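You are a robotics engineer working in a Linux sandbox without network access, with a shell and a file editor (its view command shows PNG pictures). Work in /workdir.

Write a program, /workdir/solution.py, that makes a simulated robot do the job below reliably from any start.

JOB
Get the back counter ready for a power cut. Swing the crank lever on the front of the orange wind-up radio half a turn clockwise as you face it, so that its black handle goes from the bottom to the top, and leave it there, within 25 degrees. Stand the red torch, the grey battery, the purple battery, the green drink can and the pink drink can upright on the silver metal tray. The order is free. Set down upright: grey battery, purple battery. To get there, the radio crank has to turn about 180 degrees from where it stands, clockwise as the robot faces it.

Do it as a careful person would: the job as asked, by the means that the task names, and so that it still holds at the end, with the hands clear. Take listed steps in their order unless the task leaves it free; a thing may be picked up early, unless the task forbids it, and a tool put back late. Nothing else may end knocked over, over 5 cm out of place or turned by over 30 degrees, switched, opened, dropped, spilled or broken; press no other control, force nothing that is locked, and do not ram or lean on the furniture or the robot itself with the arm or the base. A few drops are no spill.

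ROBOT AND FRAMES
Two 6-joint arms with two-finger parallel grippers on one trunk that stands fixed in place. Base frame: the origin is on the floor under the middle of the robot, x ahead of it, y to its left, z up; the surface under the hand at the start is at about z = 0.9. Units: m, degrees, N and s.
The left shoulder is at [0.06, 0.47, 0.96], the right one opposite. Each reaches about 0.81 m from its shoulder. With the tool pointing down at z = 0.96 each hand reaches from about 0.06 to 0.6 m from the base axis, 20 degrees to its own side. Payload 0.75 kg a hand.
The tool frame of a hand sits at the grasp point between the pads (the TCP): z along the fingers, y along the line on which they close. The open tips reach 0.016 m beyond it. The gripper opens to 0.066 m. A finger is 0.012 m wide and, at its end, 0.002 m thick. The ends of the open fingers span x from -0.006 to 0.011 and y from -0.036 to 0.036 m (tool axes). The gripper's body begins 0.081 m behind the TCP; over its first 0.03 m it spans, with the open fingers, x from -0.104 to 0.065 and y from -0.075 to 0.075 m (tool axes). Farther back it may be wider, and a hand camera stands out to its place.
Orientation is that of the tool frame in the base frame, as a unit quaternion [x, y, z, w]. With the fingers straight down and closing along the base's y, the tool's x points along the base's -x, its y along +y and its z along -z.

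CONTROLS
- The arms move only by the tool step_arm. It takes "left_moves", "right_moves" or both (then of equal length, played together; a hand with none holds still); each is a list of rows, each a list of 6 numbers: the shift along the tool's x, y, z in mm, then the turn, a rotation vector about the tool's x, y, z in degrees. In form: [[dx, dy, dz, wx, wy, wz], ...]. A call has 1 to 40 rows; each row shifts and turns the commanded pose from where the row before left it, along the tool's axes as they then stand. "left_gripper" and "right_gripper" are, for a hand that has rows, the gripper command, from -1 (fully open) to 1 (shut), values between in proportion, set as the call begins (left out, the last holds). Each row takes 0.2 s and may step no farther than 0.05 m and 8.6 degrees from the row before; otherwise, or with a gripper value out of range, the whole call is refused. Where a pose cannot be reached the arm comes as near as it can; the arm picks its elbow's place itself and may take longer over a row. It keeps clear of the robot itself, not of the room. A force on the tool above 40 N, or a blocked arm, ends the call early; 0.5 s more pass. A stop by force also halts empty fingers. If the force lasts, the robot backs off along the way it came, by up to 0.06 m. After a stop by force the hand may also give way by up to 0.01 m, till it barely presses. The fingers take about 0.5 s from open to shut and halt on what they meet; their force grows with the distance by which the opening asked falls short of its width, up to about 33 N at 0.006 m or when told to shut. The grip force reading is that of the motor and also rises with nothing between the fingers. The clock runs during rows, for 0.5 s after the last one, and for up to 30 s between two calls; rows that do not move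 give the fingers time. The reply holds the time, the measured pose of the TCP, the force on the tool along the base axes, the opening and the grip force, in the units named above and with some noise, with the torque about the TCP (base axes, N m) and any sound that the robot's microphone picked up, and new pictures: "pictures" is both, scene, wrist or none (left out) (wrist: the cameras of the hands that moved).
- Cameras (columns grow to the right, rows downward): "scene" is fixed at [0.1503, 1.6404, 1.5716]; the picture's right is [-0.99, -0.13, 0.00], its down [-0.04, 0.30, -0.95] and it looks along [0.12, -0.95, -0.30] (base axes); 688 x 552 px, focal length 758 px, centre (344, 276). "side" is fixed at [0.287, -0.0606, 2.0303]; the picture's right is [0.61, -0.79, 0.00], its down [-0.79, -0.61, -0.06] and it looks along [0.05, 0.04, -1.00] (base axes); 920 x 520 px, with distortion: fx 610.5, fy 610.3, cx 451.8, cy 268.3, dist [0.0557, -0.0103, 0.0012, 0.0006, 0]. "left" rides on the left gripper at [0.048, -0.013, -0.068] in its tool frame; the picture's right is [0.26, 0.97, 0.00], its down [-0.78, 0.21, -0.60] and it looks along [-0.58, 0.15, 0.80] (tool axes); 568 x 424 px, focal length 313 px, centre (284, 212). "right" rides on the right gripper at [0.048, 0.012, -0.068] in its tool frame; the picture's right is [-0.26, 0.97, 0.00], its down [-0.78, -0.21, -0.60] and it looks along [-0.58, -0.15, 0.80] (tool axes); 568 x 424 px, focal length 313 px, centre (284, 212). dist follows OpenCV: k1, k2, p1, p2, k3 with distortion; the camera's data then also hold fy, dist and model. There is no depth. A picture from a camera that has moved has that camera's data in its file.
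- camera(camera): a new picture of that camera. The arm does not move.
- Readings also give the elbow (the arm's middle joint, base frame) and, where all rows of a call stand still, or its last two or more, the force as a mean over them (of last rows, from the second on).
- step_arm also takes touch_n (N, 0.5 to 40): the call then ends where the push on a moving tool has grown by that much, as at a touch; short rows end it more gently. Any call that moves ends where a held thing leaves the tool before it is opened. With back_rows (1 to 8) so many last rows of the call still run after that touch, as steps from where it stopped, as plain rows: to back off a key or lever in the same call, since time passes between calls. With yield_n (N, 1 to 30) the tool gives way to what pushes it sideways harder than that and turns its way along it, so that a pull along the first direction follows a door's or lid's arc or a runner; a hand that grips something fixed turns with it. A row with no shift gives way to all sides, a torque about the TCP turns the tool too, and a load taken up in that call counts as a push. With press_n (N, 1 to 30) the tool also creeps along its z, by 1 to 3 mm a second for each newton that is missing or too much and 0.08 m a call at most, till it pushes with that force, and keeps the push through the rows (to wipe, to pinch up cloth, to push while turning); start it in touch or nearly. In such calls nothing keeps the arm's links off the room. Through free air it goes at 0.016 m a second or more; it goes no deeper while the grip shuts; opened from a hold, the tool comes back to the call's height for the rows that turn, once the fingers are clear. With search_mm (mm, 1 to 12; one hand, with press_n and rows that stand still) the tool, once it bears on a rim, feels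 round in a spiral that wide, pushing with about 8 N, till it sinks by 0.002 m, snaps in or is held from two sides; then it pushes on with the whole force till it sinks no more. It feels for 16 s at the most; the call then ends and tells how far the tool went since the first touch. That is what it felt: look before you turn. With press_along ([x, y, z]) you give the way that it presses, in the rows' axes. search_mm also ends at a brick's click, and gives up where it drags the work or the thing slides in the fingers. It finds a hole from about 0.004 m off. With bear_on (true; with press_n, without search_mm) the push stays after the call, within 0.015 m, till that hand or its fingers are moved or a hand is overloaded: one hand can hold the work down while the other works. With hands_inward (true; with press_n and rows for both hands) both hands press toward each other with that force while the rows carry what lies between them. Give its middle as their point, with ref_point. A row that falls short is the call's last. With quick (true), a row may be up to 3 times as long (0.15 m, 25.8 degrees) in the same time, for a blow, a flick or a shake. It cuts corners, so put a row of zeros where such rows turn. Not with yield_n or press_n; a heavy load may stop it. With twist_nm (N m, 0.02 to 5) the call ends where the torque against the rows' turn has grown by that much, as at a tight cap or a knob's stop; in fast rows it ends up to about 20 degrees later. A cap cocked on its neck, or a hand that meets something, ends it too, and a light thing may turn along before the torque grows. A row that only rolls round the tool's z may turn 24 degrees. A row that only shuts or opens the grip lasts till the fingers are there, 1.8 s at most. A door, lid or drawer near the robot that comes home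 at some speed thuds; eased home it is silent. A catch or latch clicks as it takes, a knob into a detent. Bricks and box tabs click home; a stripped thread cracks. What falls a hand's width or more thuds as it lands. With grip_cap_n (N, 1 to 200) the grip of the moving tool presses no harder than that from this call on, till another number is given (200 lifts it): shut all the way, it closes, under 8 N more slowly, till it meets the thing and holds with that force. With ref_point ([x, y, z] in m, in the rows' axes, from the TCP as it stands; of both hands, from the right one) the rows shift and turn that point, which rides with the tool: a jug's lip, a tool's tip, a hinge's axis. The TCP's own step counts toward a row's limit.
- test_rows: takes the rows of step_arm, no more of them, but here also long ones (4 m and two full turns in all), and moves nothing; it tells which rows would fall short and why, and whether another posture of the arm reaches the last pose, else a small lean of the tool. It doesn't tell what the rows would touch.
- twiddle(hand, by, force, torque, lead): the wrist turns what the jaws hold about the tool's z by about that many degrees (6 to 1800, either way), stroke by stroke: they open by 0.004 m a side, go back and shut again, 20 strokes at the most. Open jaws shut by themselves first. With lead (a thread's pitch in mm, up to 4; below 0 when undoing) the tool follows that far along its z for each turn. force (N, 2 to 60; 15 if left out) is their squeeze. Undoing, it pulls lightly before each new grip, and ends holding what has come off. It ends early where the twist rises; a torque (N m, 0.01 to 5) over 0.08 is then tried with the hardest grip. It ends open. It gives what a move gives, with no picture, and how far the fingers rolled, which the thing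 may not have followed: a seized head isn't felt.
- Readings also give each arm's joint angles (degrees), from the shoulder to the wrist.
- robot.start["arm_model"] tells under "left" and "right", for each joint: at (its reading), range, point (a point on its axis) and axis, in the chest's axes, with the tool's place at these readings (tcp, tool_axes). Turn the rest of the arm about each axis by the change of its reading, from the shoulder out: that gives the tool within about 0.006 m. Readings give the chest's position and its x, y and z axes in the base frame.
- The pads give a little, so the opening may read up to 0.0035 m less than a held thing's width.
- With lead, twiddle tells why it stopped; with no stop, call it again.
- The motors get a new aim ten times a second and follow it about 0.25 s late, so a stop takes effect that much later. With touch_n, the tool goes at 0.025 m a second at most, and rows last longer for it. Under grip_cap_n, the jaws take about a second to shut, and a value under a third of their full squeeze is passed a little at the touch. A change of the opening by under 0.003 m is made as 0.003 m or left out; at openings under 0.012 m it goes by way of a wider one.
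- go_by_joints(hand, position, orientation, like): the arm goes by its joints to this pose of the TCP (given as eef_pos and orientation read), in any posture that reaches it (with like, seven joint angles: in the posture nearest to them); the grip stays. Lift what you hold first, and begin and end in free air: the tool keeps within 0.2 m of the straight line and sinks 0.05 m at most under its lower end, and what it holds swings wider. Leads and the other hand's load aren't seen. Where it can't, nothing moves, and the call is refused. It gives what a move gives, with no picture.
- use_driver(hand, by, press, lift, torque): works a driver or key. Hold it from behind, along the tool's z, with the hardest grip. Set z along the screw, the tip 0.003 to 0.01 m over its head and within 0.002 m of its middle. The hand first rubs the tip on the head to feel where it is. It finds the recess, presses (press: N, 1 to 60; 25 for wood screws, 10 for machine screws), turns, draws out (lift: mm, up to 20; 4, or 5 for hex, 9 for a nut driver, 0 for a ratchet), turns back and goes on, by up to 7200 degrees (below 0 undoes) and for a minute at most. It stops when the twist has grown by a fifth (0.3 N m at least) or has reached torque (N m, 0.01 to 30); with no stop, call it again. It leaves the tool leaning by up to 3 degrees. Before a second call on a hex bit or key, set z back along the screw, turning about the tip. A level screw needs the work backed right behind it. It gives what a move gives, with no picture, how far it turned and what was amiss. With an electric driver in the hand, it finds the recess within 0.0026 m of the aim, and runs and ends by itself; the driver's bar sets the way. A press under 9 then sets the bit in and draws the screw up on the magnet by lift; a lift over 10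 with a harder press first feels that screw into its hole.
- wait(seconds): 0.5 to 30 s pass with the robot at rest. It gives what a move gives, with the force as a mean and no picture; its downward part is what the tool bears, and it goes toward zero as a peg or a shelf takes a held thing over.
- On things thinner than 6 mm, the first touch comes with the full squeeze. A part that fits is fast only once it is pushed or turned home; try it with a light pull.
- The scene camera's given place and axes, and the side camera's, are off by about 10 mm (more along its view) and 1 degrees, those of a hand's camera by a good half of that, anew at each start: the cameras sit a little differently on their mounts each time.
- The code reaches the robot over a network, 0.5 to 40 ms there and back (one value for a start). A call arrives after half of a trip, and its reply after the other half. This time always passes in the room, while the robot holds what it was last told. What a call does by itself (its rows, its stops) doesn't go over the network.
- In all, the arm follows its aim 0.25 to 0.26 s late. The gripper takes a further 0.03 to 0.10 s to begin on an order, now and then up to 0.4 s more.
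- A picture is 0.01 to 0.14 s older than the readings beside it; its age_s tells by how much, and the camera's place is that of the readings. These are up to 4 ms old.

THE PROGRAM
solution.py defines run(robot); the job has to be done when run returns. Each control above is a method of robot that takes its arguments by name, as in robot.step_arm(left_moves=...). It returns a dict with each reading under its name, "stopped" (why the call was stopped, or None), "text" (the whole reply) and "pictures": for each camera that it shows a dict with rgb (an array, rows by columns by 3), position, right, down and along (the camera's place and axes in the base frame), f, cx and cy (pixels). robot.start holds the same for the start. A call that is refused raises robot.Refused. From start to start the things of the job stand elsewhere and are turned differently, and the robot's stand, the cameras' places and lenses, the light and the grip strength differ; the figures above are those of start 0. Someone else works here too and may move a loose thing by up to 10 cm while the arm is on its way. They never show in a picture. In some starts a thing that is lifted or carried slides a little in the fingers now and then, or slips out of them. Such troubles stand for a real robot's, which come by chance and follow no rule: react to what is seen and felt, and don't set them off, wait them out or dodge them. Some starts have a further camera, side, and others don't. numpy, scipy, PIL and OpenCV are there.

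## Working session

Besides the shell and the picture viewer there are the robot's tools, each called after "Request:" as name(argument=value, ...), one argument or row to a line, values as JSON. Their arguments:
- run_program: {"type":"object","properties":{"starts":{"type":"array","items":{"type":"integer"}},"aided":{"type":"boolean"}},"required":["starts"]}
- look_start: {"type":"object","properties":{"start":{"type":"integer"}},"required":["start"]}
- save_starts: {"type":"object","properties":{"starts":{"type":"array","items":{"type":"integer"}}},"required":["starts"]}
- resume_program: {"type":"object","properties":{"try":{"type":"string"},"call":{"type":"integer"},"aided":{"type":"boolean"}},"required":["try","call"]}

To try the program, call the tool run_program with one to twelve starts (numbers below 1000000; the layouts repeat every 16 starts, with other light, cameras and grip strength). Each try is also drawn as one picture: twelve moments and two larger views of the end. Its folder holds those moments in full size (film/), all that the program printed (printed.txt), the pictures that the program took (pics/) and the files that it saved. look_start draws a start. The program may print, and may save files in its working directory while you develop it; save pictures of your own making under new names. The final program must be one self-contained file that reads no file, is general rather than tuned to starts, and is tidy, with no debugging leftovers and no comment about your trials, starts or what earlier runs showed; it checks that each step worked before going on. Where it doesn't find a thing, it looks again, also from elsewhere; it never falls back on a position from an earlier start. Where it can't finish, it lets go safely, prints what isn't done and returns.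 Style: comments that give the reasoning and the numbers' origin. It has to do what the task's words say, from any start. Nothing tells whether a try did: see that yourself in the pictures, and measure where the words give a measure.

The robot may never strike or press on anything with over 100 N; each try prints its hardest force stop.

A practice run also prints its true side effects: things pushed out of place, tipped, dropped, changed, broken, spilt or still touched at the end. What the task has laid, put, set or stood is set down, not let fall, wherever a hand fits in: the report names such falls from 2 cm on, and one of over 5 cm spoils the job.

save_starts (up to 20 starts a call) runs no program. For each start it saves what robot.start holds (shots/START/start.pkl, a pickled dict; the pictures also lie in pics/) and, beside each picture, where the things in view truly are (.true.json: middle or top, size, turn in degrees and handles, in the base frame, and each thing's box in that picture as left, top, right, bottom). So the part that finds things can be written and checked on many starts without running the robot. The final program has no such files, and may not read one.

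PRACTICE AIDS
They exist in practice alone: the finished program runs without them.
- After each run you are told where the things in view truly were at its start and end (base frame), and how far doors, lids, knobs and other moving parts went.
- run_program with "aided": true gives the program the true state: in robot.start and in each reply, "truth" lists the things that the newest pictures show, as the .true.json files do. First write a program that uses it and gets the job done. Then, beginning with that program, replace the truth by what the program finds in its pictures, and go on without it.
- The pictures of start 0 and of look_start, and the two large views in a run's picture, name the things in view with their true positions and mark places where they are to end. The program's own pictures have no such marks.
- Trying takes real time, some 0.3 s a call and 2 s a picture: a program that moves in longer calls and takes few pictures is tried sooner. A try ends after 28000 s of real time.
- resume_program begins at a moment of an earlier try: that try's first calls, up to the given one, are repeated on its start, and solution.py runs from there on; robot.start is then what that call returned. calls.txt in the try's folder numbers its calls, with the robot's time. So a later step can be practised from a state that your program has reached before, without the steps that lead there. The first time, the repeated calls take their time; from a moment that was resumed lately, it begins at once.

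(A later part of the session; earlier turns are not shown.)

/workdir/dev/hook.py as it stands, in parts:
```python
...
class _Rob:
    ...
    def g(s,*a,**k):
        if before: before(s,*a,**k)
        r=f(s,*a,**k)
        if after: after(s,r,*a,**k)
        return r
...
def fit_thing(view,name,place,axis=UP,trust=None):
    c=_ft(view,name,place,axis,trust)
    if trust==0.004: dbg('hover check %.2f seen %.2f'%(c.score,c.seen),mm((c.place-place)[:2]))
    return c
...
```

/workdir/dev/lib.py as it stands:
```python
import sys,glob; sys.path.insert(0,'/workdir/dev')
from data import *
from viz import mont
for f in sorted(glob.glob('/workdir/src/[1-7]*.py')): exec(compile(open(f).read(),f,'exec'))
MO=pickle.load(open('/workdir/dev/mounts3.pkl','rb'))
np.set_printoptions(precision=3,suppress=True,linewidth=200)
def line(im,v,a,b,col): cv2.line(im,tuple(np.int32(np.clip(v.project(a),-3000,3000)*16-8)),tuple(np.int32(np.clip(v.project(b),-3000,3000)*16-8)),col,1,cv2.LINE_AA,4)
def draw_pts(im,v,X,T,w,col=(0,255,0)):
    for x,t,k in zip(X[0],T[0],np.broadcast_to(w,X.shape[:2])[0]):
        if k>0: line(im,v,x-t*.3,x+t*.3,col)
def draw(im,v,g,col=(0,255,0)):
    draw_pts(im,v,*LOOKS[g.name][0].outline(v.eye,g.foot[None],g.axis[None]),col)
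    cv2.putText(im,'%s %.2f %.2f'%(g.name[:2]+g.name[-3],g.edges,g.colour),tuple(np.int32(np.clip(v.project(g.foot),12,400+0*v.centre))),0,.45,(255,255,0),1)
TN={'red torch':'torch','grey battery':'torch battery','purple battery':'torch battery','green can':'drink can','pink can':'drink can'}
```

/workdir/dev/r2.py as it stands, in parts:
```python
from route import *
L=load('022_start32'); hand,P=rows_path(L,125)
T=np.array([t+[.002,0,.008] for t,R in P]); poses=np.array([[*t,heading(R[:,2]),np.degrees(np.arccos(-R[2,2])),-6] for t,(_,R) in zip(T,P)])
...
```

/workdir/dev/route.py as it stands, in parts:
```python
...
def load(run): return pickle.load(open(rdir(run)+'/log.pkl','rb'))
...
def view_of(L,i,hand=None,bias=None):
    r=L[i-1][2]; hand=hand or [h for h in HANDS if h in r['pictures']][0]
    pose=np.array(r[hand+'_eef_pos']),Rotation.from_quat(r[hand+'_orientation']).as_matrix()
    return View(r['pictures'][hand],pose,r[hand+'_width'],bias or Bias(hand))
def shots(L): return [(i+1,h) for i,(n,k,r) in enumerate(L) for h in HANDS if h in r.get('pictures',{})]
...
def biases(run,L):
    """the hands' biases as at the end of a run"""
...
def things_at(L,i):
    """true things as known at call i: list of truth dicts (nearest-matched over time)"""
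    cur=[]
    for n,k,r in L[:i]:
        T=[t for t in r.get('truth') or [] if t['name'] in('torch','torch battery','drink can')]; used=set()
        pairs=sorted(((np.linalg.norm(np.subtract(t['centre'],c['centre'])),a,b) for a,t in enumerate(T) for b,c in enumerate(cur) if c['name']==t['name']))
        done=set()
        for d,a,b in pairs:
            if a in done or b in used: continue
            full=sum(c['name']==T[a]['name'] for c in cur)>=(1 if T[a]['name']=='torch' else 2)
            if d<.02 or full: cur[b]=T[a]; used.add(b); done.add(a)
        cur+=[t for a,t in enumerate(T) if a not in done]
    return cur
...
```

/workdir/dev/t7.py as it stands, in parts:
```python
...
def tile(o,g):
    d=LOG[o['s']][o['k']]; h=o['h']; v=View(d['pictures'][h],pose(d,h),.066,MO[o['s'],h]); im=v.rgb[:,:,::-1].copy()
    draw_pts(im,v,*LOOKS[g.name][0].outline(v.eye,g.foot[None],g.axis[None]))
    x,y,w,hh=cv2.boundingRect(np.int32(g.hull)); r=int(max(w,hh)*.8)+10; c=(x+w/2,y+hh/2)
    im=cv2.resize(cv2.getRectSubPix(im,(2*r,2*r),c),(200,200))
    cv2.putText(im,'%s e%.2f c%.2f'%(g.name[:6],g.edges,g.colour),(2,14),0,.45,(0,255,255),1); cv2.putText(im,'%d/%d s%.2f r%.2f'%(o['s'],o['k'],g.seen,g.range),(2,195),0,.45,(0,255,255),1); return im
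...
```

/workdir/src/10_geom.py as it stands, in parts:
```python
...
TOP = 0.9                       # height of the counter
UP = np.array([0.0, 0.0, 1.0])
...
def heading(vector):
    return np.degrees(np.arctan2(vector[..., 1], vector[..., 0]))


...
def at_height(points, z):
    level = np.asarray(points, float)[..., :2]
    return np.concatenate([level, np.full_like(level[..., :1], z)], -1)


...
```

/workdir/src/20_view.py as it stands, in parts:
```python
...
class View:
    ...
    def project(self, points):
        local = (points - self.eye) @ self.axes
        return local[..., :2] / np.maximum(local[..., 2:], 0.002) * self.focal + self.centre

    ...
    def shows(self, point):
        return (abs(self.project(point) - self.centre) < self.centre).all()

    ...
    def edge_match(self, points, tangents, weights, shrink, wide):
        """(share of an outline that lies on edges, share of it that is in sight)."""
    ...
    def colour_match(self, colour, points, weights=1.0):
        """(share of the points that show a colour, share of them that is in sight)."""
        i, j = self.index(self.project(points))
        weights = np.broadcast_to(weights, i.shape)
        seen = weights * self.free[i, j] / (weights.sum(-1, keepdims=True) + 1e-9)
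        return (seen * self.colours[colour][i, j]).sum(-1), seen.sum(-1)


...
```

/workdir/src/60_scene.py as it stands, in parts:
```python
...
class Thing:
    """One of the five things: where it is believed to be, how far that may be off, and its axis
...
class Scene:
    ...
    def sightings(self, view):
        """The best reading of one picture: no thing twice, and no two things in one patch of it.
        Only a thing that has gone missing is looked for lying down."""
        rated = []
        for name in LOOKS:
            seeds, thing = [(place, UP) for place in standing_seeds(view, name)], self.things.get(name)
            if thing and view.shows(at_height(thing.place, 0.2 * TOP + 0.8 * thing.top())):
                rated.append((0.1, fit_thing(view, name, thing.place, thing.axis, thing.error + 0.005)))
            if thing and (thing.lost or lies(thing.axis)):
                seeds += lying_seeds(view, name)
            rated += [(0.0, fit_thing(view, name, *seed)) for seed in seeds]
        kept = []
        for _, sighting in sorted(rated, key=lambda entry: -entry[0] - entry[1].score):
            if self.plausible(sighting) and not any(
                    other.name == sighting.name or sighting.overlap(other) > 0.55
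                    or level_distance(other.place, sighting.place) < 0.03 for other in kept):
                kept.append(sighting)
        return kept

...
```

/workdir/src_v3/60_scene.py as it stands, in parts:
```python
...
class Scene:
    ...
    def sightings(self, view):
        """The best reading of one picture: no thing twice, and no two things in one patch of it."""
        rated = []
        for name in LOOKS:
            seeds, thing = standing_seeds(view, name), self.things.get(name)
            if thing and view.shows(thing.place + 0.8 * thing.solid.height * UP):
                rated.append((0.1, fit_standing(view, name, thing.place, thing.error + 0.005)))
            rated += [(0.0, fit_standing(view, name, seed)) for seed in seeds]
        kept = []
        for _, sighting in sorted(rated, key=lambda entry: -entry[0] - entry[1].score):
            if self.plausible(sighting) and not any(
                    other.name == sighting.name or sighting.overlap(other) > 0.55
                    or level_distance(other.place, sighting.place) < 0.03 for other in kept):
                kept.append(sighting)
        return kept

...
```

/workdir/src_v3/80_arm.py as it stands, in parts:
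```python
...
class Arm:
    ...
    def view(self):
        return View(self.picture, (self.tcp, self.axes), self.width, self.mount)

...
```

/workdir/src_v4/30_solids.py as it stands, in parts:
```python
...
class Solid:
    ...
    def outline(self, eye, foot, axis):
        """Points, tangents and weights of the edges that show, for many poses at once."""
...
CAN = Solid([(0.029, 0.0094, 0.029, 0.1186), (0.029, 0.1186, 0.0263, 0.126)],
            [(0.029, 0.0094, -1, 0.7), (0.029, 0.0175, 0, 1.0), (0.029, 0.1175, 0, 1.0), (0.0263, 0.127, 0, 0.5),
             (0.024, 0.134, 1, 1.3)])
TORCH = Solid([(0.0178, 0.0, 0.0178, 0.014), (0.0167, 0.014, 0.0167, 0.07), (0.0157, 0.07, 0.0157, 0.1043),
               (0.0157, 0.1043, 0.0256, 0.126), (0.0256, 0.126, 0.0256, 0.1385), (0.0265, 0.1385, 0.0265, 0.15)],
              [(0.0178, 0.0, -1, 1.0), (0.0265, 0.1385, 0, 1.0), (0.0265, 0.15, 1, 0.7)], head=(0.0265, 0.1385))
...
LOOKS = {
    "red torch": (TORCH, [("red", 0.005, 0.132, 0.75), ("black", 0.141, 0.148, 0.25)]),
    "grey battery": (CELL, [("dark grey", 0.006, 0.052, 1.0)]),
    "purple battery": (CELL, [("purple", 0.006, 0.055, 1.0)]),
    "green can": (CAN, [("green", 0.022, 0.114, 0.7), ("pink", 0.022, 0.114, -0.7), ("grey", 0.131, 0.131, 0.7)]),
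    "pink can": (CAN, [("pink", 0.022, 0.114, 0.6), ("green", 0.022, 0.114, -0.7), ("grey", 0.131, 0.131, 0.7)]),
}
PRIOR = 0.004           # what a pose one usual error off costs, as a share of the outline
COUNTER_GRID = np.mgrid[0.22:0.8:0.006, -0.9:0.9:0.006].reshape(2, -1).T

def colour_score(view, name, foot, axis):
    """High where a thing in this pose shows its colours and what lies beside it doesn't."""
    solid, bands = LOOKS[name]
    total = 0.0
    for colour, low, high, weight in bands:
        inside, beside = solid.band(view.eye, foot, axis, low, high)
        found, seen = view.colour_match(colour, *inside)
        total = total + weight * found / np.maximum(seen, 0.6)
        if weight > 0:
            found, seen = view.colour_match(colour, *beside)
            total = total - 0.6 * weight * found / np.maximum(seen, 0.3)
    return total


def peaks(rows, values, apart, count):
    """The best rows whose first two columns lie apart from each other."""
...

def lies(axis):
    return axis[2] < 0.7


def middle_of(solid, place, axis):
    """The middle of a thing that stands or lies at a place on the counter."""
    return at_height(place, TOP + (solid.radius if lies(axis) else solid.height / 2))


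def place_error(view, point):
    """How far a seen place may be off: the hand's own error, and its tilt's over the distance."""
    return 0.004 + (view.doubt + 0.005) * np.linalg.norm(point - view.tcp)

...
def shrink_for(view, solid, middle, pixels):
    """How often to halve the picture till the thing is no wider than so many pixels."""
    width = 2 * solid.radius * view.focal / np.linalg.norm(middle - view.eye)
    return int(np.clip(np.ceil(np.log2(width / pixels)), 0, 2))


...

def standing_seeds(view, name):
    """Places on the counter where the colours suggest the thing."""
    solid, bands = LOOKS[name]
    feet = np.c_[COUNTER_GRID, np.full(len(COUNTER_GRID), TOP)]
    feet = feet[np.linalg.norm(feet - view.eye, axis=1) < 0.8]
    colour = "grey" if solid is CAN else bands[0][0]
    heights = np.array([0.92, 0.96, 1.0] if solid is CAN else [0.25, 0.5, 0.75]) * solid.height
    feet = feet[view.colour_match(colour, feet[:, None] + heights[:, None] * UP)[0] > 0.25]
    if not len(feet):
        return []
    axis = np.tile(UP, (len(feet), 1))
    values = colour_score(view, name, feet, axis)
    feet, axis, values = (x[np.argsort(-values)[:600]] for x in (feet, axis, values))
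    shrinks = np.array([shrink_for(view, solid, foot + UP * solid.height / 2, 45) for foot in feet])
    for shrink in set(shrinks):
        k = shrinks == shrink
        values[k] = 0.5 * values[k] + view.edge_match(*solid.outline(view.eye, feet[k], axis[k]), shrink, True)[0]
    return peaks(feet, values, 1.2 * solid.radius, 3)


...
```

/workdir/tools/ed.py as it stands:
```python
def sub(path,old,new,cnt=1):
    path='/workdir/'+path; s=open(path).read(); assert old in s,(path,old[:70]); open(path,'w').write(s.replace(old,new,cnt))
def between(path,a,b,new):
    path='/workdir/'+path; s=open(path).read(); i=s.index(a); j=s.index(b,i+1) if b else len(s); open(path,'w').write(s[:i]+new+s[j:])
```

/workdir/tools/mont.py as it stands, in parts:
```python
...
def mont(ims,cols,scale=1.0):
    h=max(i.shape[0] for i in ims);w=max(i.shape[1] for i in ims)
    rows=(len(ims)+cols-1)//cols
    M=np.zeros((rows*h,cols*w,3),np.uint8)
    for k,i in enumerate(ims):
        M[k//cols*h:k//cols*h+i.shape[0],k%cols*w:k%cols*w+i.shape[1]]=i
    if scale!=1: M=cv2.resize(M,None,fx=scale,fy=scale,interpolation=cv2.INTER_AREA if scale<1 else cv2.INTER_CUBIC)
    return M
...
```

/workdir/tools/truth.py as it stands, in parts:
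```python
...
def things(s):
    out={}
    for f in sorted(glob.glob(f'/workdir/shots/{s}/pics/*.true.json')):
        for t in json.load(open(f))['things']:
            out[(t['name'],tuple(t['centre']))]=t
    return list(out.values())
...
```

View /workdir/view/a.png

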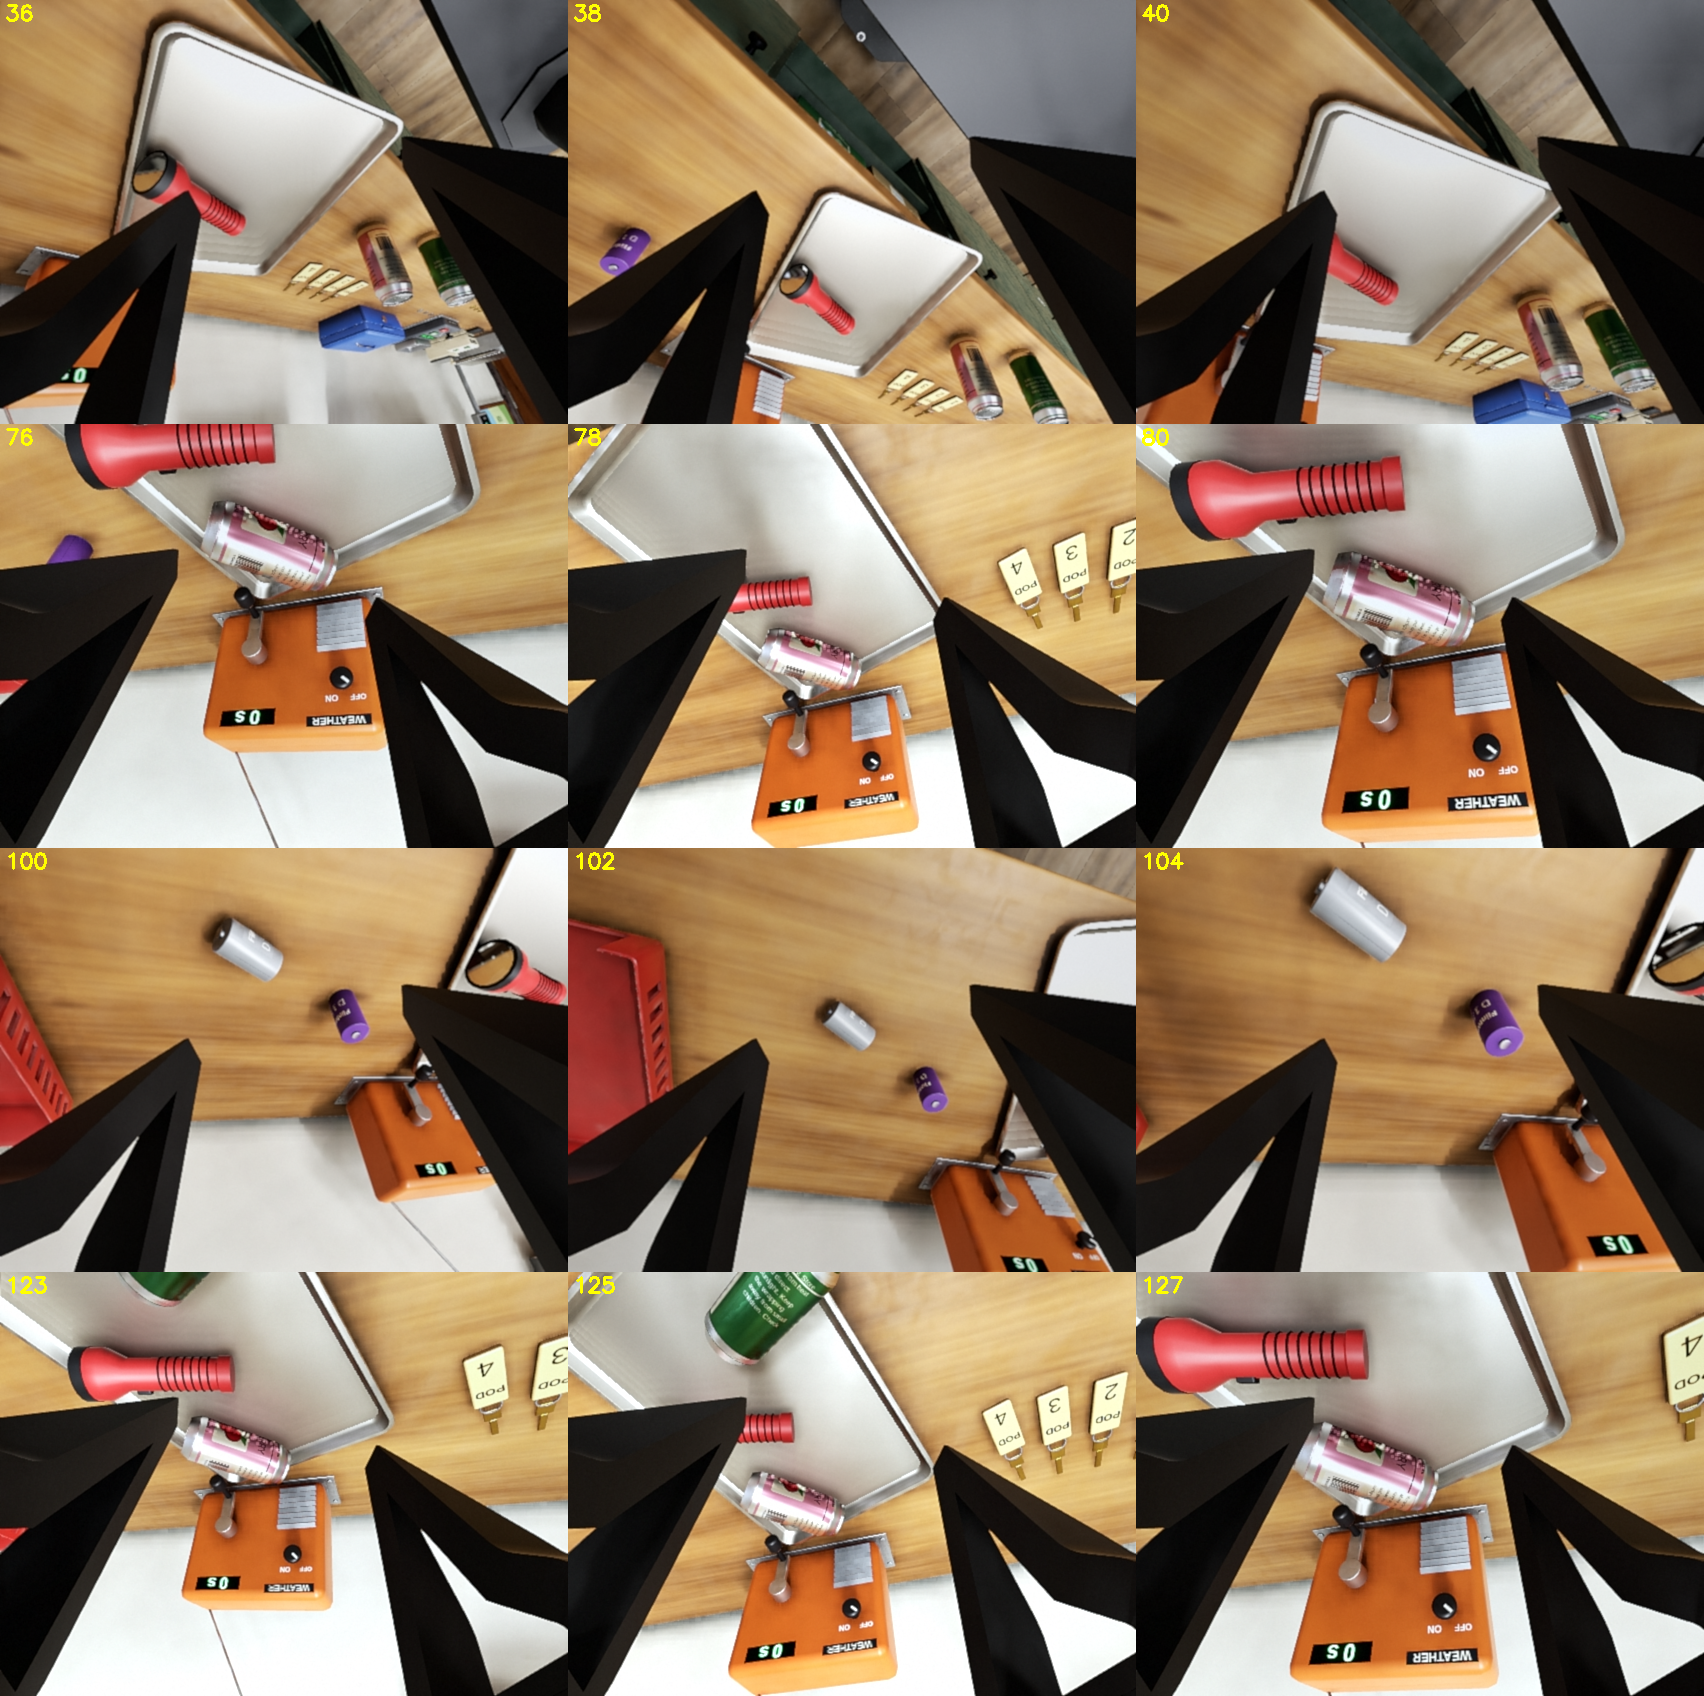

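```bash
cd /workdir/dev && cat > t1.py <<'E'
from route import *
ims=[]
for run,names in (('023_start45',None),('023_start46',None)):
    L=load(run)
    for i,h in shots(L):
        v=view_of(L,i,h)
        for t in L[i-1][2].get('truth') or []:
            if t['name'] in('drink can','torch battery') and t['tilt']>60:
                c=np.array(t['centre']); rng=np.linalg.norm(c-v.eye); u=v.project(c)
                if rng<.42 and (abs(u-v.centre)<v.centre-10).all() and v.free[int(u[1]),int(u[0])]:
                    s=int(t['size'][2]*.8*313/((c-v.eye)@v.axes[:,2]))
                    im=cv2.resize(cv2.getRectSubPix(v.rgb,(2*s,2*s),tuple(map(float,u))),(340,340),interpolation=cv2.INTER_CUBIC)
                    cv2.putText(im,'%s %d r%.2f'%(run[-2:],i,rng),(5,20),0,.6,(255,255,0),2); ims.append(im)
print(len(ims))
cv2.imwrite('/workdir/view/a.png',mont(ims[:30],5)[...,::-1])
E
python t1.py
```

```text
14
```

View /workdir/view/a.png

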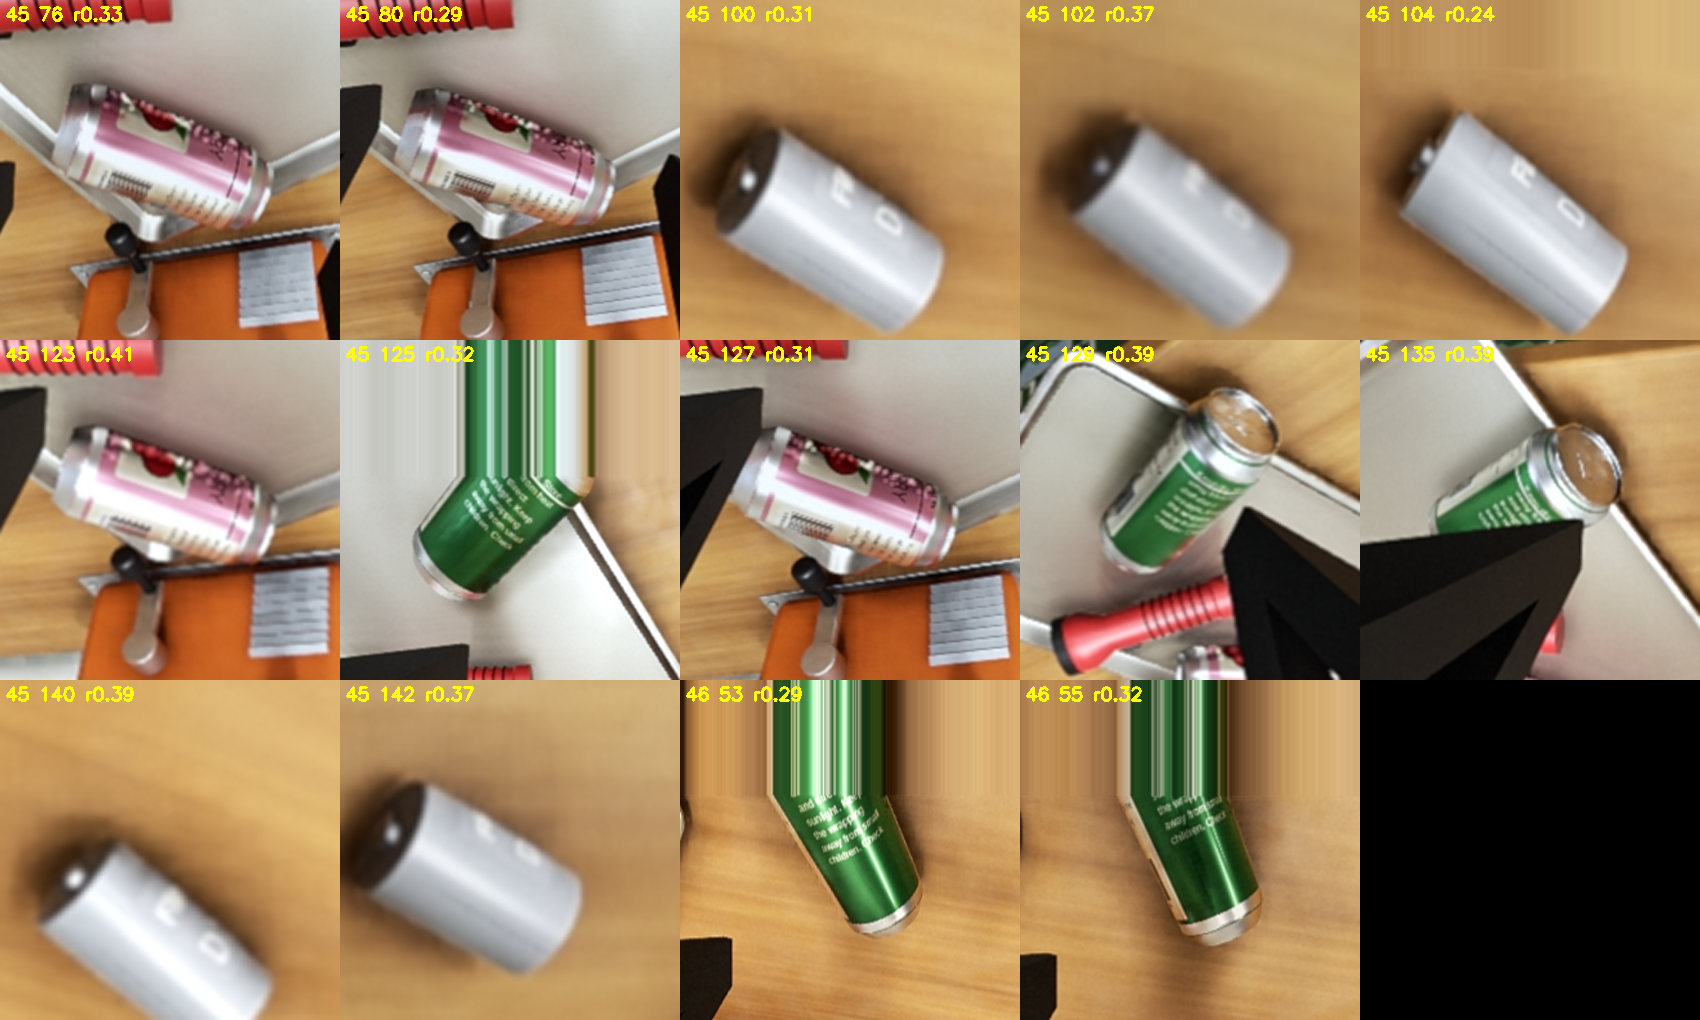

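```bash
cd /workdir && PYTHONPATH=tools python - <<'E'
from ed import *
sub('src/30_solids.py','''PRIOR = 0.004 ''','''# Lying, the grey cell is lit from above like the tray, and a can's lid mirrors the wood.
LYING_COLOURS = {"grey battery": [("grey", 0.006, 0.052, 1.0)],
                 "green can": [("green", 0.022, 0.114, 1.0), ("pink", 0.022, 0.114, -0.7), ("grey", 0.119, 0.125, 0.3)],
                 "pink can": [("pink", 0.022, 0.114, 1.0), ("green", 0.022, 0.114, -0.7), ("grey", 0.119, 0.125, 0.3)]}
PRIOR = 0.004 ''')
between('src/30_solids.py','def colour_score','    total = 0.0','''def lies(axis):
    return axis[2] < 0.7


def colours_of(name, axis):
    return LYING_COLOURS.get(name, LOOKS[name][1]) if lies(axis) else LOOKS[name][1]


def colour_score(view, name, foot, axis):
    """High where a thing in this pose shows its colours and what lies beside it doesn't."""
    solid, bands = LOOKS[name][0], colours_of(name, axis[0])
''')
sub('src/30_solids.py','''def lies(axis):
    return axis[2] < 0.7


def middle_of''','def middle_of')
between('src/30_solids.py','def standing_seeds',None,'''def best_seeds(view, name, middles, axes, shortlist):
    """(place, axis) for the few poses that look most like the thing: a shortlist by colour, then by
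    its rough outline as well."""
    if not len(middles):
        return []
    solid = LOOKS[name][0]
    feet = middles - axes * solid.height / 2
    values = colour_score(view, name, feet, axes)
    middles, feet, axes, values = (x[np.argsort(-values)[:shortlist]] for x in (middles, feet, axes, values))
    shrinks = np.array([shrink_for(view, solid, middle, 45) for middle in middles])
    for shrink in set(shrinks):
        k = shrinks == shrink
        values[k] = 0.5 * values[k] + view.edge_match(*solid.outline(view.eye, feet[k], axes[k]), shrink, True)[0]
    return [(row[:3], row[3:]) for row in peaks(np.c_[middles, axes], values, 1.2 * solid.radius, 3)]


def standing_seeds(view, name):
    """Where on the counter the picture suggests the thing standing."""
    solid, bands = LOOKS[name]
    feet = at_height(COUNTER_GRID, TOP)
    feet = feet[np.linalg.norm(feet - view.eye, axis=1) < 0.8]
    colour = "grey" if solid is CAN else bands[0][0]
    heights = np.array([0.92, 0.96, 1.0] if solid is CAN else [0.25, 0.5, 0.75]) * solid.height
    feet = feet[view.colour_match(colour, feet[:, None] + heights[:, None] * UP)[0] > 0.25]
    return best_seeds(view, name, feet + UP * solid.height / 2, np.tile(UP, (len(feet), 1)), 600)


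def lying_seeds(view, name, last):
    """Where the picture suggests the thing lying, within a roll of its last place. The two ends of a
    can or a cell look much alike, but what topples ends with its top away from where it stood."""
    solid = LOOKS[name][0]
    middles = at_height(COUNTER_GRID, TOP + solid.radius)
    middles = middles[np.linalg.norm(middles - last.place, axis=1) < 0.3]
    around = 0.6 * solid.radius * np.array([[0, 0, 0], [1, 0, 0], [-1, 0, 0], [0, 1, 0], [0, -1, 0]])
    middles = middles[view.colour_match(colours_of(name, 0 * UP)[0][0], middles[:, None] + around)[0] > 0.15]
    angles = np.tile(np.radians(np.arange(0, 360, 15)), len(middles))
    middles, axes = np.repeat(middles, 24, 0), np.c_[np.cos(angles), np.sin(angles), 0 * angles]
    likely = (solid is TORCH) | ((axes * (last.axis if lies(last.axis) else middles - last.place)).sum(1) > 0)
    return best_seeds(view, name, middles[likely], axes[likely], 6000)
''')
sub('src/60_scene.py','seeds, thing = [(place, UP) for place in standing_seeds(view, name)], self.things.get(name)','seeds, thing = standing_seeds(view, name), self.things.get(name)')
sub('src/60_scene.py','lying_seeds(view, name)','lying_seeds(view, name, thing)')
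E
grep -n "LAID\|picked" runs/023_start4[56]/trace.txt; grep -n "see " runs/023_start45/trace.txt | head -30 | cut -c1-150; grep -h -B3 "_run/fingers" runs/023_start4[56]/trace.txt | grep "_run/carry" | cut -c1-100
```

```text
runs/023_start45/trace.txt:49:[25] picked roll -6.3 floor (913.4) droop 0.32
runs/023_start45/trace.txt:57:[33] LAID red torch [0.375 0.186 0.9  ] [-0.276 -0.452  0.848]
runs/023_start45/trace.txt:78:[49] picked roll -6.7 floor (905.0) droop 0.28
runs/023_start45/trace.txt:103:[67] picked roll -2.3 floor (896.9) droop 0.44
runs/023_start45/trace.txt:110:[74] LAID pink can [0.58  0.154 0.9  ] [0.249 0.424 0.871]
runs/023_start45/trace.txt:132:[91] picked roll -10.6 floor (900.0) droop 0.84
runs/023_start45/trace.txt:140:[98] LAID grey battery [ 0.512 -0.176  0.9  ] [-0.183 -0.505  0.843]
runs/023_start45/trace.txt:161:[114] picked roll -3.3 floor (898.9) droop 0.62
runs/023_start45/trace.txt:168:[121] LAID green can [0.502 0.227 0.9  ] [-0.201  0.495  0.845]
runs/023_start46/trace.txt:45:[25] picked roll -1.0 floor (895.6) droop 0.51
runs/023_start46/trace.txt:51:[31] LAID pink can [0.516 0.104 0.9  ] [-0.384 -0.221  0.896]
runs/023_start46/trace.txt:71:[46] picked roll -1.3 floor (898.0) droop 0.48
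runs/023_start46/trace.txt:77:[51] LAID green can [0.383 0.443 0.9  ] [-0.401 -0.201  0.894]
runs/023_start46/trace.txt:111:[72] picked roll -1.1 floor (908.1) droop 0.03
runs/023_start46/trace.txt:118:[79] LAID red torch [0.352 0.163 0.9  ] [-0.205 -0.476  0.855]
13:[9] see red torch 1.26 seen 0.89 rng 0.38 at (528.3 -177.9) err (22.5 13.3) tilt 0 axis [-2.8  0.4] bias [4.  0.6 2.5]
14:[9] see grey battery 1.00 seen 1.00 rng 0.57 at (546.5 -266.0) err (-3.5 6.0) tilt 0 axis [-2.8  2.8] bias [4.  0.6 2.5]
15:[9] see purple battery 1.27 seen 1.00 rng 0.46 at (607.4 -129.5) err (17.4 21.5) tilt 0 axis [-5.1  1.4] bias [4.  0.6 2.5]
16:[9] see green can 1.07 seen 1.00 rng 0.42 at (357.6 545.8) err (-2.4 -7.8) tilt 0 axis [-1.1 -0.5] bias [ 1.  -0.3  1.2]
17:[9] see pink can 0.99 seen 1.00 rng 0.44 at (412.1 411.2) err (-1.9 2.0) tilt 0 axis [-1.3  1.6] bias [ 1.  -0.3  1.2]
27:[15] see red torch 1.11 seen 0.92 rng 0.38 at (524.9 -179.4) err (11.9 12.6) tilt 0 axis [-0.1 -0.5] bias [4.  0.8 2.5]
28:[15] see purple battery 1.19 seen 0.90 rng 0.47 at (604.2 -132.0) err (12.3 17.5) tilt 0 axis [-0.7 -0.3] bias [4.  0.8 2.5]
29:[15] see pink can 0.96 seen 0.57 rng 0.67 at (408.7 413.9) err (-16.1 9.8) tilt 0 axis [-0.3 -1.3] bias [4.  0.8 2.5]
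35:[17] see red torch 1.18 seen 1.00 rng 0.26 at (517.3 -185.4) err (3.0 5.1) tilt 0 axis [-0.6  0.3] bias [4.  0.9 3.1]
36:[17] see grey battery 1.19 seen 1.00 rng 0.31 at (553.6 -265.7) err (4.7 6.3) tilt 0 axis [-1.   0.1] bias [4.  0.9 3.1]
40:[20] see red torch 1.19 seen 0.60 rng 0.19 at (512.7 -181.3) err (-1.0 14.2) tilt 0 axis [-1.6  0.5] bias [4.2 0.9 3.5]
41:[20] see grey battery 1.26 seen 0.73 rng 0.27 at (551.8 -260.5) err (0.5 15.4) tilt 0 axis [-2.   1.2] bias [4.2 0.9 3.5]
42:[20] see purple battery 1.08 seen 0.48 rng 0.30 at (595.4 -133.4) err (2.4 17.1) tilt 0 axis [-2.7  0.4] bias [4.2 0.9 3.5]
67:[42] see grey battery 1.09 seen 1.00 rng 0.27 at (552.5 -263.8) err (3.0 5.5) tilt 0 axis [-0.7  0. ] bias [4.3 1.  3.6]
68:[42] see purple battery 1.30 seen 1.00 rng 0.30 at (592.6 -140.5) err (0.4 5.3) tilt 0 axis [-1.1 -0.4] bias [4.3 1.  3.6]
72:[45] see purple battery 1.25 seen 0.89 rng 0.14 at (589.9 -137.3) err (-0.9 14.7) tilt 0 axis [-1.   0.2] bias [4.3 1.  3.6]
91:[60] see green can 1.22 seen 1.00 rng 0.28 at (360.8 549.5) err (4.3 -0.7) tilt 0 axis [0.4 0.2] bias [ 1.2 -0.4  1.4]
92:[60] see pink can 0.92 seen 1.00 rng 0.29 at (415.2 412.2) err (3.8 -1.5) tilt 0 axis [0.4 1. ] bias [ 1.2 -0.4  1.4]
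96:[63] see green can 1.26 seen 0.46 rng 0.25 at (360.2 552.8) err (1.6 3.6) tilt 0 axis [ 0.6 -0.7] bias [ 1.1 -0.3  1.6]
97:[63] see pink can 0.93 seen 0.66 rng 0.19 at (415.5 416.1) err (1.7 5.2) tilt 0 axis [-1.1  0.2] bias [ 1.1 -0.3  1.6]
121:[83] see grey battery 1.04 seen 1.00 rng 0.30 at (552.7 -267.2) err (2.8 1.5) tilt 0 axis [-0.1 -0.8] bias [4.3 1.1 3.6]
125:[86] see grey battery 1.10 seen 1.00 rng 0.15 at (550.6 -265.4) err (-0.1 7.2) tilt 0 axis [-0.8 -0.5] bias [4.3 1.1 3.6]
151:[107] see green can 1.06 seen 1.00 rng 0.29 at (362.9 551.0) err (7.9 -3.0) tilt 0 axis [0.5 0.2] bias [ 1.1 -0.4  1.7]
155:[110] see green can 0.96 seen 0.68 rng 0.19 at (364.7 550.3) err (7.6 -2.0) tilt 0 axis [-0.6  0.3] bias [ 1.1 -0.4  1.7]
[29]    r _run/carry t89 (358 158 1082.8) lag (0.1 -1.6 -1.0) r0.3 F -6,-24,-7 w50.2 g17 off (0.6 -0
[70]    l _run/carry t197 (586 167 1026.4) lag (-1.7 2.9 -8.0) r1.1 F -21,9,-8 w57.1 g18 off (0.7 1.
[94]    r _run/carry t258 (510 -184 969.6) lag (-2.2 -3.0 -10.5) r1.3 F -15,-7,-4 w32.0 g17 off (-0.
[117]    l _run/carry t322 (494 241 1031.0) lag (-0.3 2.7 -0.2) r0.3 F 1,2,2 w56.2 g18 off (-0.5 2.1
[28]    l _run/carry t91 (507 99 1027.1) lag (0.1 4.1 -5.9) r1.0 F -16,14,-9 w56.9 g17 off (2.1 2.4 
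[48]    l _run/carry t145 (374 437 1028.7) lag (-2.6 1.0 -3.2) r0.7 F -9,-2,-10 w57.3 g16 off (0.3 1
[75]    r _run/carry t218 (342 133 1074.7) lag (1.7 -2.5 -0.6) r0.8 F -8,-19,-5 w49.5 g17 off (2.6 -
```

```bash
cd /workdir/dev && export OMP_NUM_THREADS=1 OPENBLAS_NUM_THREADS=1 && cat > l1.py <<'E'
from route import *
import time
CASES=[('023_start45','red torch',(.375,.186),(.484,.116),34),('023_start45','pink can',(.58,.13),(.611,.148),75),('023_start45','grey battery',(.512,-.176),(.51,-.218),99),('023_start45','green can',(.502,.227),(.372,.222),122),
('023_start46','green can',(.383,.443),(.332,.413),52),('022_start32','red torch',(.45,-.2),(.397,-.176),168)]
ims=[]
for run,name,last,true,first in [CASES[int(k)] for k in sys.argv[2:]]:
    L=load(run); B=biases(run,L); n=0
    for i,h in shots(L):
        if i<first: continue
        v=view_of(L,i,h,B[h]); c=np.r_[true,.93]
        if not v.shows(c) or np.linalg.norm(c-v.eye)>.55: continue
        n+=1
        if n>9: break
        t0=time.process_time()
        th=Thing(name,np.r_[last,TOP],.03); sd=lying_seeds(v,name,th); t1=time.process_time()
        G=sorted((fit_thing(v,name,*s) for s in sd),key=lambda g:-g.score); U=sorted((fit_thing(v,name,*s) for s in standing_seeds(v,name)),key=lambda g:-g.score)
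        print(run[-2:],name,i,'%.1fs'%(t1-t0),' | '.join('%.2f e%.2f c%.2f s%.2f (%.0f %.0f) az %.0f sl %.0f'%(g.score,g.edges,g.colour,g.seen,*(1000*(g.place[:2]-true)),heading(g.axis),np.degrees(g.axis[2])) for g in G[:2]),' UP',' '.join('%.2f/%.2f'%(g.score,g.seen) for g in U[:1]))
        im=v.rgb.copy()
        if G: draw(im,v,G[0])
        u=np.clip(v.project(c),120,2*v.centre-120).astype(int); im=cv2.resize(im[u[1]-120:u[1]+120,u[0]-120:u[0]+120],(300,300)); cv2.putText(im,'%d'%i,(5,20),0,.6,(255,255,0),2); ims.append(im)
cv2.imwrite('/workdir/view/%s.png'%sys.argv[1],mont(ims,6)[...,::-1])
E
python l1.py a 0 1 2 > a.txt & python l1.py b 3 4 5 > b.txt; wait; cat a.txt b.txt
```

```text
45 red torch 36 0.4s 1.03 e0.65 c0.76 s0.85 (21 14) az -101 sl 3 | 1.03 e0.65 c0.76 s0.85 (21 14) az -101 sl 2  UP 
45 red torch 38 0.3s 1.01 e0.66 c0.69 s1.00 (21 18) az -101 sl 2 | 1.01 e0.67 c0.68 s1.00 (21 19) az -101 sl 2  UP 
45 red torch 40 0.3s 1.08 e0.78 c0.60 s0.51 (30 22) az -100 sl 1 | 1.07 e0.77 c0.60 s0.51 (28 21) az -100 sl 1  UP 
45 red torch 60 0.1s   UP 
45 red torch 76 0.3s 1.08 e0.71 c0.74 s0.58 (12 -4) az -104 sl 6 | 0.41 e0.19 c0.44 s0.53 (22 41) az 77 sl 0  UP 
45 red torch 78 0.2s 0.87 e0.58 c0.57 s0.52 (18 -11) az -105 sl 6 | 0.57 e0.33 c0.48 s0.74 (24 21) az 76 sl -5  UP 
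45 red torch 80 0.2s 1.08 e0.69 c0.77 s1.00 (13 -5) az -104 sl 5 | 0.47 e0.23 c0.48 s1.00 (23 28) az 78 sl 1  UP 
45 red torch 100 0.2s 0.80 e0.61 c0.40 s0.76 (10 5) az -101 sl 2 | 0.80 e0.59 c0.41 s0.75 (9 5) az -101 sl -0  UP 
45 red torch 102 0.0s   UP 
45 pink can 76 0.3s 0.63 e0.28 c0.69 s0.58 (-124 -45) az -94 sl 2 | 0.50 e0.35 c0.30 s1.00 (1 2) az 50 sl 1  UP 0.54/0.73
45 pink can 78 0.2s 0.59 e0.48 c0.22 s1.00 (132 7) az 83 sl -1 | 0.49 e0.33 c0.33 s1.00 (-5 1) az 51 sl 1  UP 0.42/1.00
45 pink can 80 0.3s 0.57 e0.38 c0.37 s1.00 (128 11) az 90 sl -0 | 0.51 e0.37 c0.28 s1.00 (1 1) az 50 sl -0  UP 0.47/0.83
45 pink can 104 0.2s 0.49 e0.34 c0.30 s0.88 (137 -10) az 44 sl 3 | 0.48 e0.33 c0.29 s0.89 (142 -5) az 44 sl 2  UP 0.34/1.00
45 pink can 123 0.3s 0.76 e0.32 c0.87 s0.77 (-123 -57) az -101 sl -4 | 0.49 e0.32 c0.34 s1.00 (9 -4) az 55 sl -4  UP 0.48/1.00
45 pink can 125 0.2s 0.60 e0.44 c0.31 s1.00 (127 7) az 81 sl -2 | 0.45 e0.29 c0.32 s1.00 (4 -3) az 54 sl -3  UP 0.50/0.73
45 pink can 127 0.3s 0.56 e0.41 c0.31 s1.00 (130 10) az 84 sl -1 | 0.56 e0.30 c0.51 s0.80 (-123 -50) az -112 sl 2  UP 0.51/0.59
45 pink can 131 0.2s 0.53 e0.25 c0.56 s1.00 (-120 -50) az -98 sl -6 | 0.51 e0.24 c0.54 s1.00 (-125 -53) az -111 sl 0  UP 0.48/0.87
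45 pink can 133 0.3s 0.54 e0.28 c0.53 s0.64 (-129 -56) az -106 sl 0 | 0.46 e0.21 c0.49 s1.00 (-110 -8) az -103 sl -3  UP 0.51/0.85
45 grey battery 100 0.2s 1.17 e0.67 c1.00 s1.00 (-2 1) az -118 sl 4 | 1.17 e0.67 c1.00 s1.00 (-2 1) az -118 sl 4  UP 0.77/1.00
45 grey battery 102 0.2s 1.10 e0.60 c1.00 s1.00 (2 5) az -116 sl 1 | 0.81 e0.31 c1.00 s0.37 (74 299) az 23 sl -3  UP 0.49/1.00
45 grey battery 104 0.2s 1.25 e0.75 c1.00 s1.00 (6 6) az -115 sl -3 | 0.89 e0.40 c0.99 s0.49 (-63 257) az 21 sl -1  UP 0.46/1.00
45 grey battery 138 0.2s 0.68 e0.28 c0.80 s1.00 (-33 266) az 16 sl 2 | 0.66 e0.26 c0.80 s1.00 (-88 244) az -159 sl -1  UP 0.45/1.00
45 grey battery 140 0.2s 1.08 e0.58 c1.00 s1.00 (7 9) az -117 sl -2 | 0.67 e0.27 c0.80 s1.00 (10 275) az 20 sl -1  UP 0.56/1.00
45 grey battery 142 0.1s 1.13 e0.63 c1.00 s1.00 (0 2) az -117 sl 0 | 1.13 e0.63 c1.00 s1.00 (-1 0) az -117 sl 1  UP 
45 grey battery 144 0.2s 1.14 e0.64 c1.00 s1.00 (2 4) az -115 sl -1 | 1.14 e0.64 c1.00 s1.00 (2 4) az -116 sl -0  UP 0.33/0.22
45 green can 125 0.3s 0.98 e0.44 c1.08 s0.49 (4 -10) az 114 sl 3 | 0.98 e0.44 c1.08 s0.49 (4 -10) az 114 sl 2  UP 0.57/0.89
45 green can 129 0.4s 0.75 e0.31 c0.88 s1.00 (17 -13) az 110 sl 7 | 0.71 e0.28 c0.87 s1.00 (18 -13) az -69 sl -7  UP 0.56/1.00
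45 green can 135 0.2s 0.64 e0.27 c0.74 s0.68 (12 -16) az 118 sl 4 | 0.64 e0.31 c0.67 s0.68 (16 -17) az 114 sl 2  UP 0.52/1.00
45 green can 140 0.0s   UP 0.46/1.00
46 green can 53 0.3s 0.95 e0.45 c1.00 s0.41 (11 -0) az -150 sl 2 | 0.93 e0.43 c1.00 s0.41 (9 -0) az -150 sl 2  UP 0.46/0.61
46 green can 55 0.2s 0.91 e0.42 c0.98 s0.47 (3 -0) az -149 sl -1 | 0.90 e0.41 c0.98 s0.47 (3 -1) az -149 sl -1  UP 0.62/0.90
32 red torch 169 0.4s 0.72 e0.40 c0.65 s0.79 (7 3) az 69 sl -1 | 0.51 e0.34 c0.34 s0.93 (103 -268) az -179 sl -2  UP 
32 red torch 171 0.4s 0.73 e0.42 c0.62 s0.79 (7 3) az 70 sl 0 | 0.49 e0.32 c0.34 s0.96 (103 -268) az -179 sl -3  UP 
32 red torch 173 0.4s 0.85 e0.44 c0.82 s0.80 (7 -2) az 74 sl 3 | 0.59 e0.38 c0.43 s1.00 (73 -267) az 179 sl -0  UP 0.54/0.64
32 red torch 176 0.5s 1.10 e0.61 c0.97 s1.00 (8 3) az 76 sl 9 | 0.52 e0.28 c0.48 s1.00 (261 -229) az -11 sl -2  UP 0.35/1.00
32 red torch 178 0.4s 1.18 e0.70 c0.97 s1.00 (17 -10) az 74 sl 7 | 0.53 e0.29 c0.47 s1.00 (257 -230) az -6 sl 0  UP 0.33/0.90
32 red torch 182 0.3s 0.64 e0.35 c0.56 s0.45 (195 -227) az -174 sl -3 | 0.57 e0.32 c0.49 s0.76 (245 -227) az 3 sl 5  UP 
32 red torch 193 0.3s 0.88 e0.55 c0.66 s0.82 (17 3) az 73 sl 4 | 0.63 e0.36 c0.55 s0.79 (13 9) az 70 sl -0  UP 
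32 red torch 195 0.2s 1.05 e0.62 c0.87 s0.79 (6 -1) az 74 sl 6 | 1.05 e0.61 c0.88 s0.79 (6 -1) az 74 sl 5  UP 0.36/0.84
32 red torch 199 0.4s 0.70 e0.33 c0.73 s0.61 (200 -282) az -1 sl -2 | 0.67 e0.30 c0.74 s0.55 (144 -280) az -179 sl -1  UP 0.69/0.57
```

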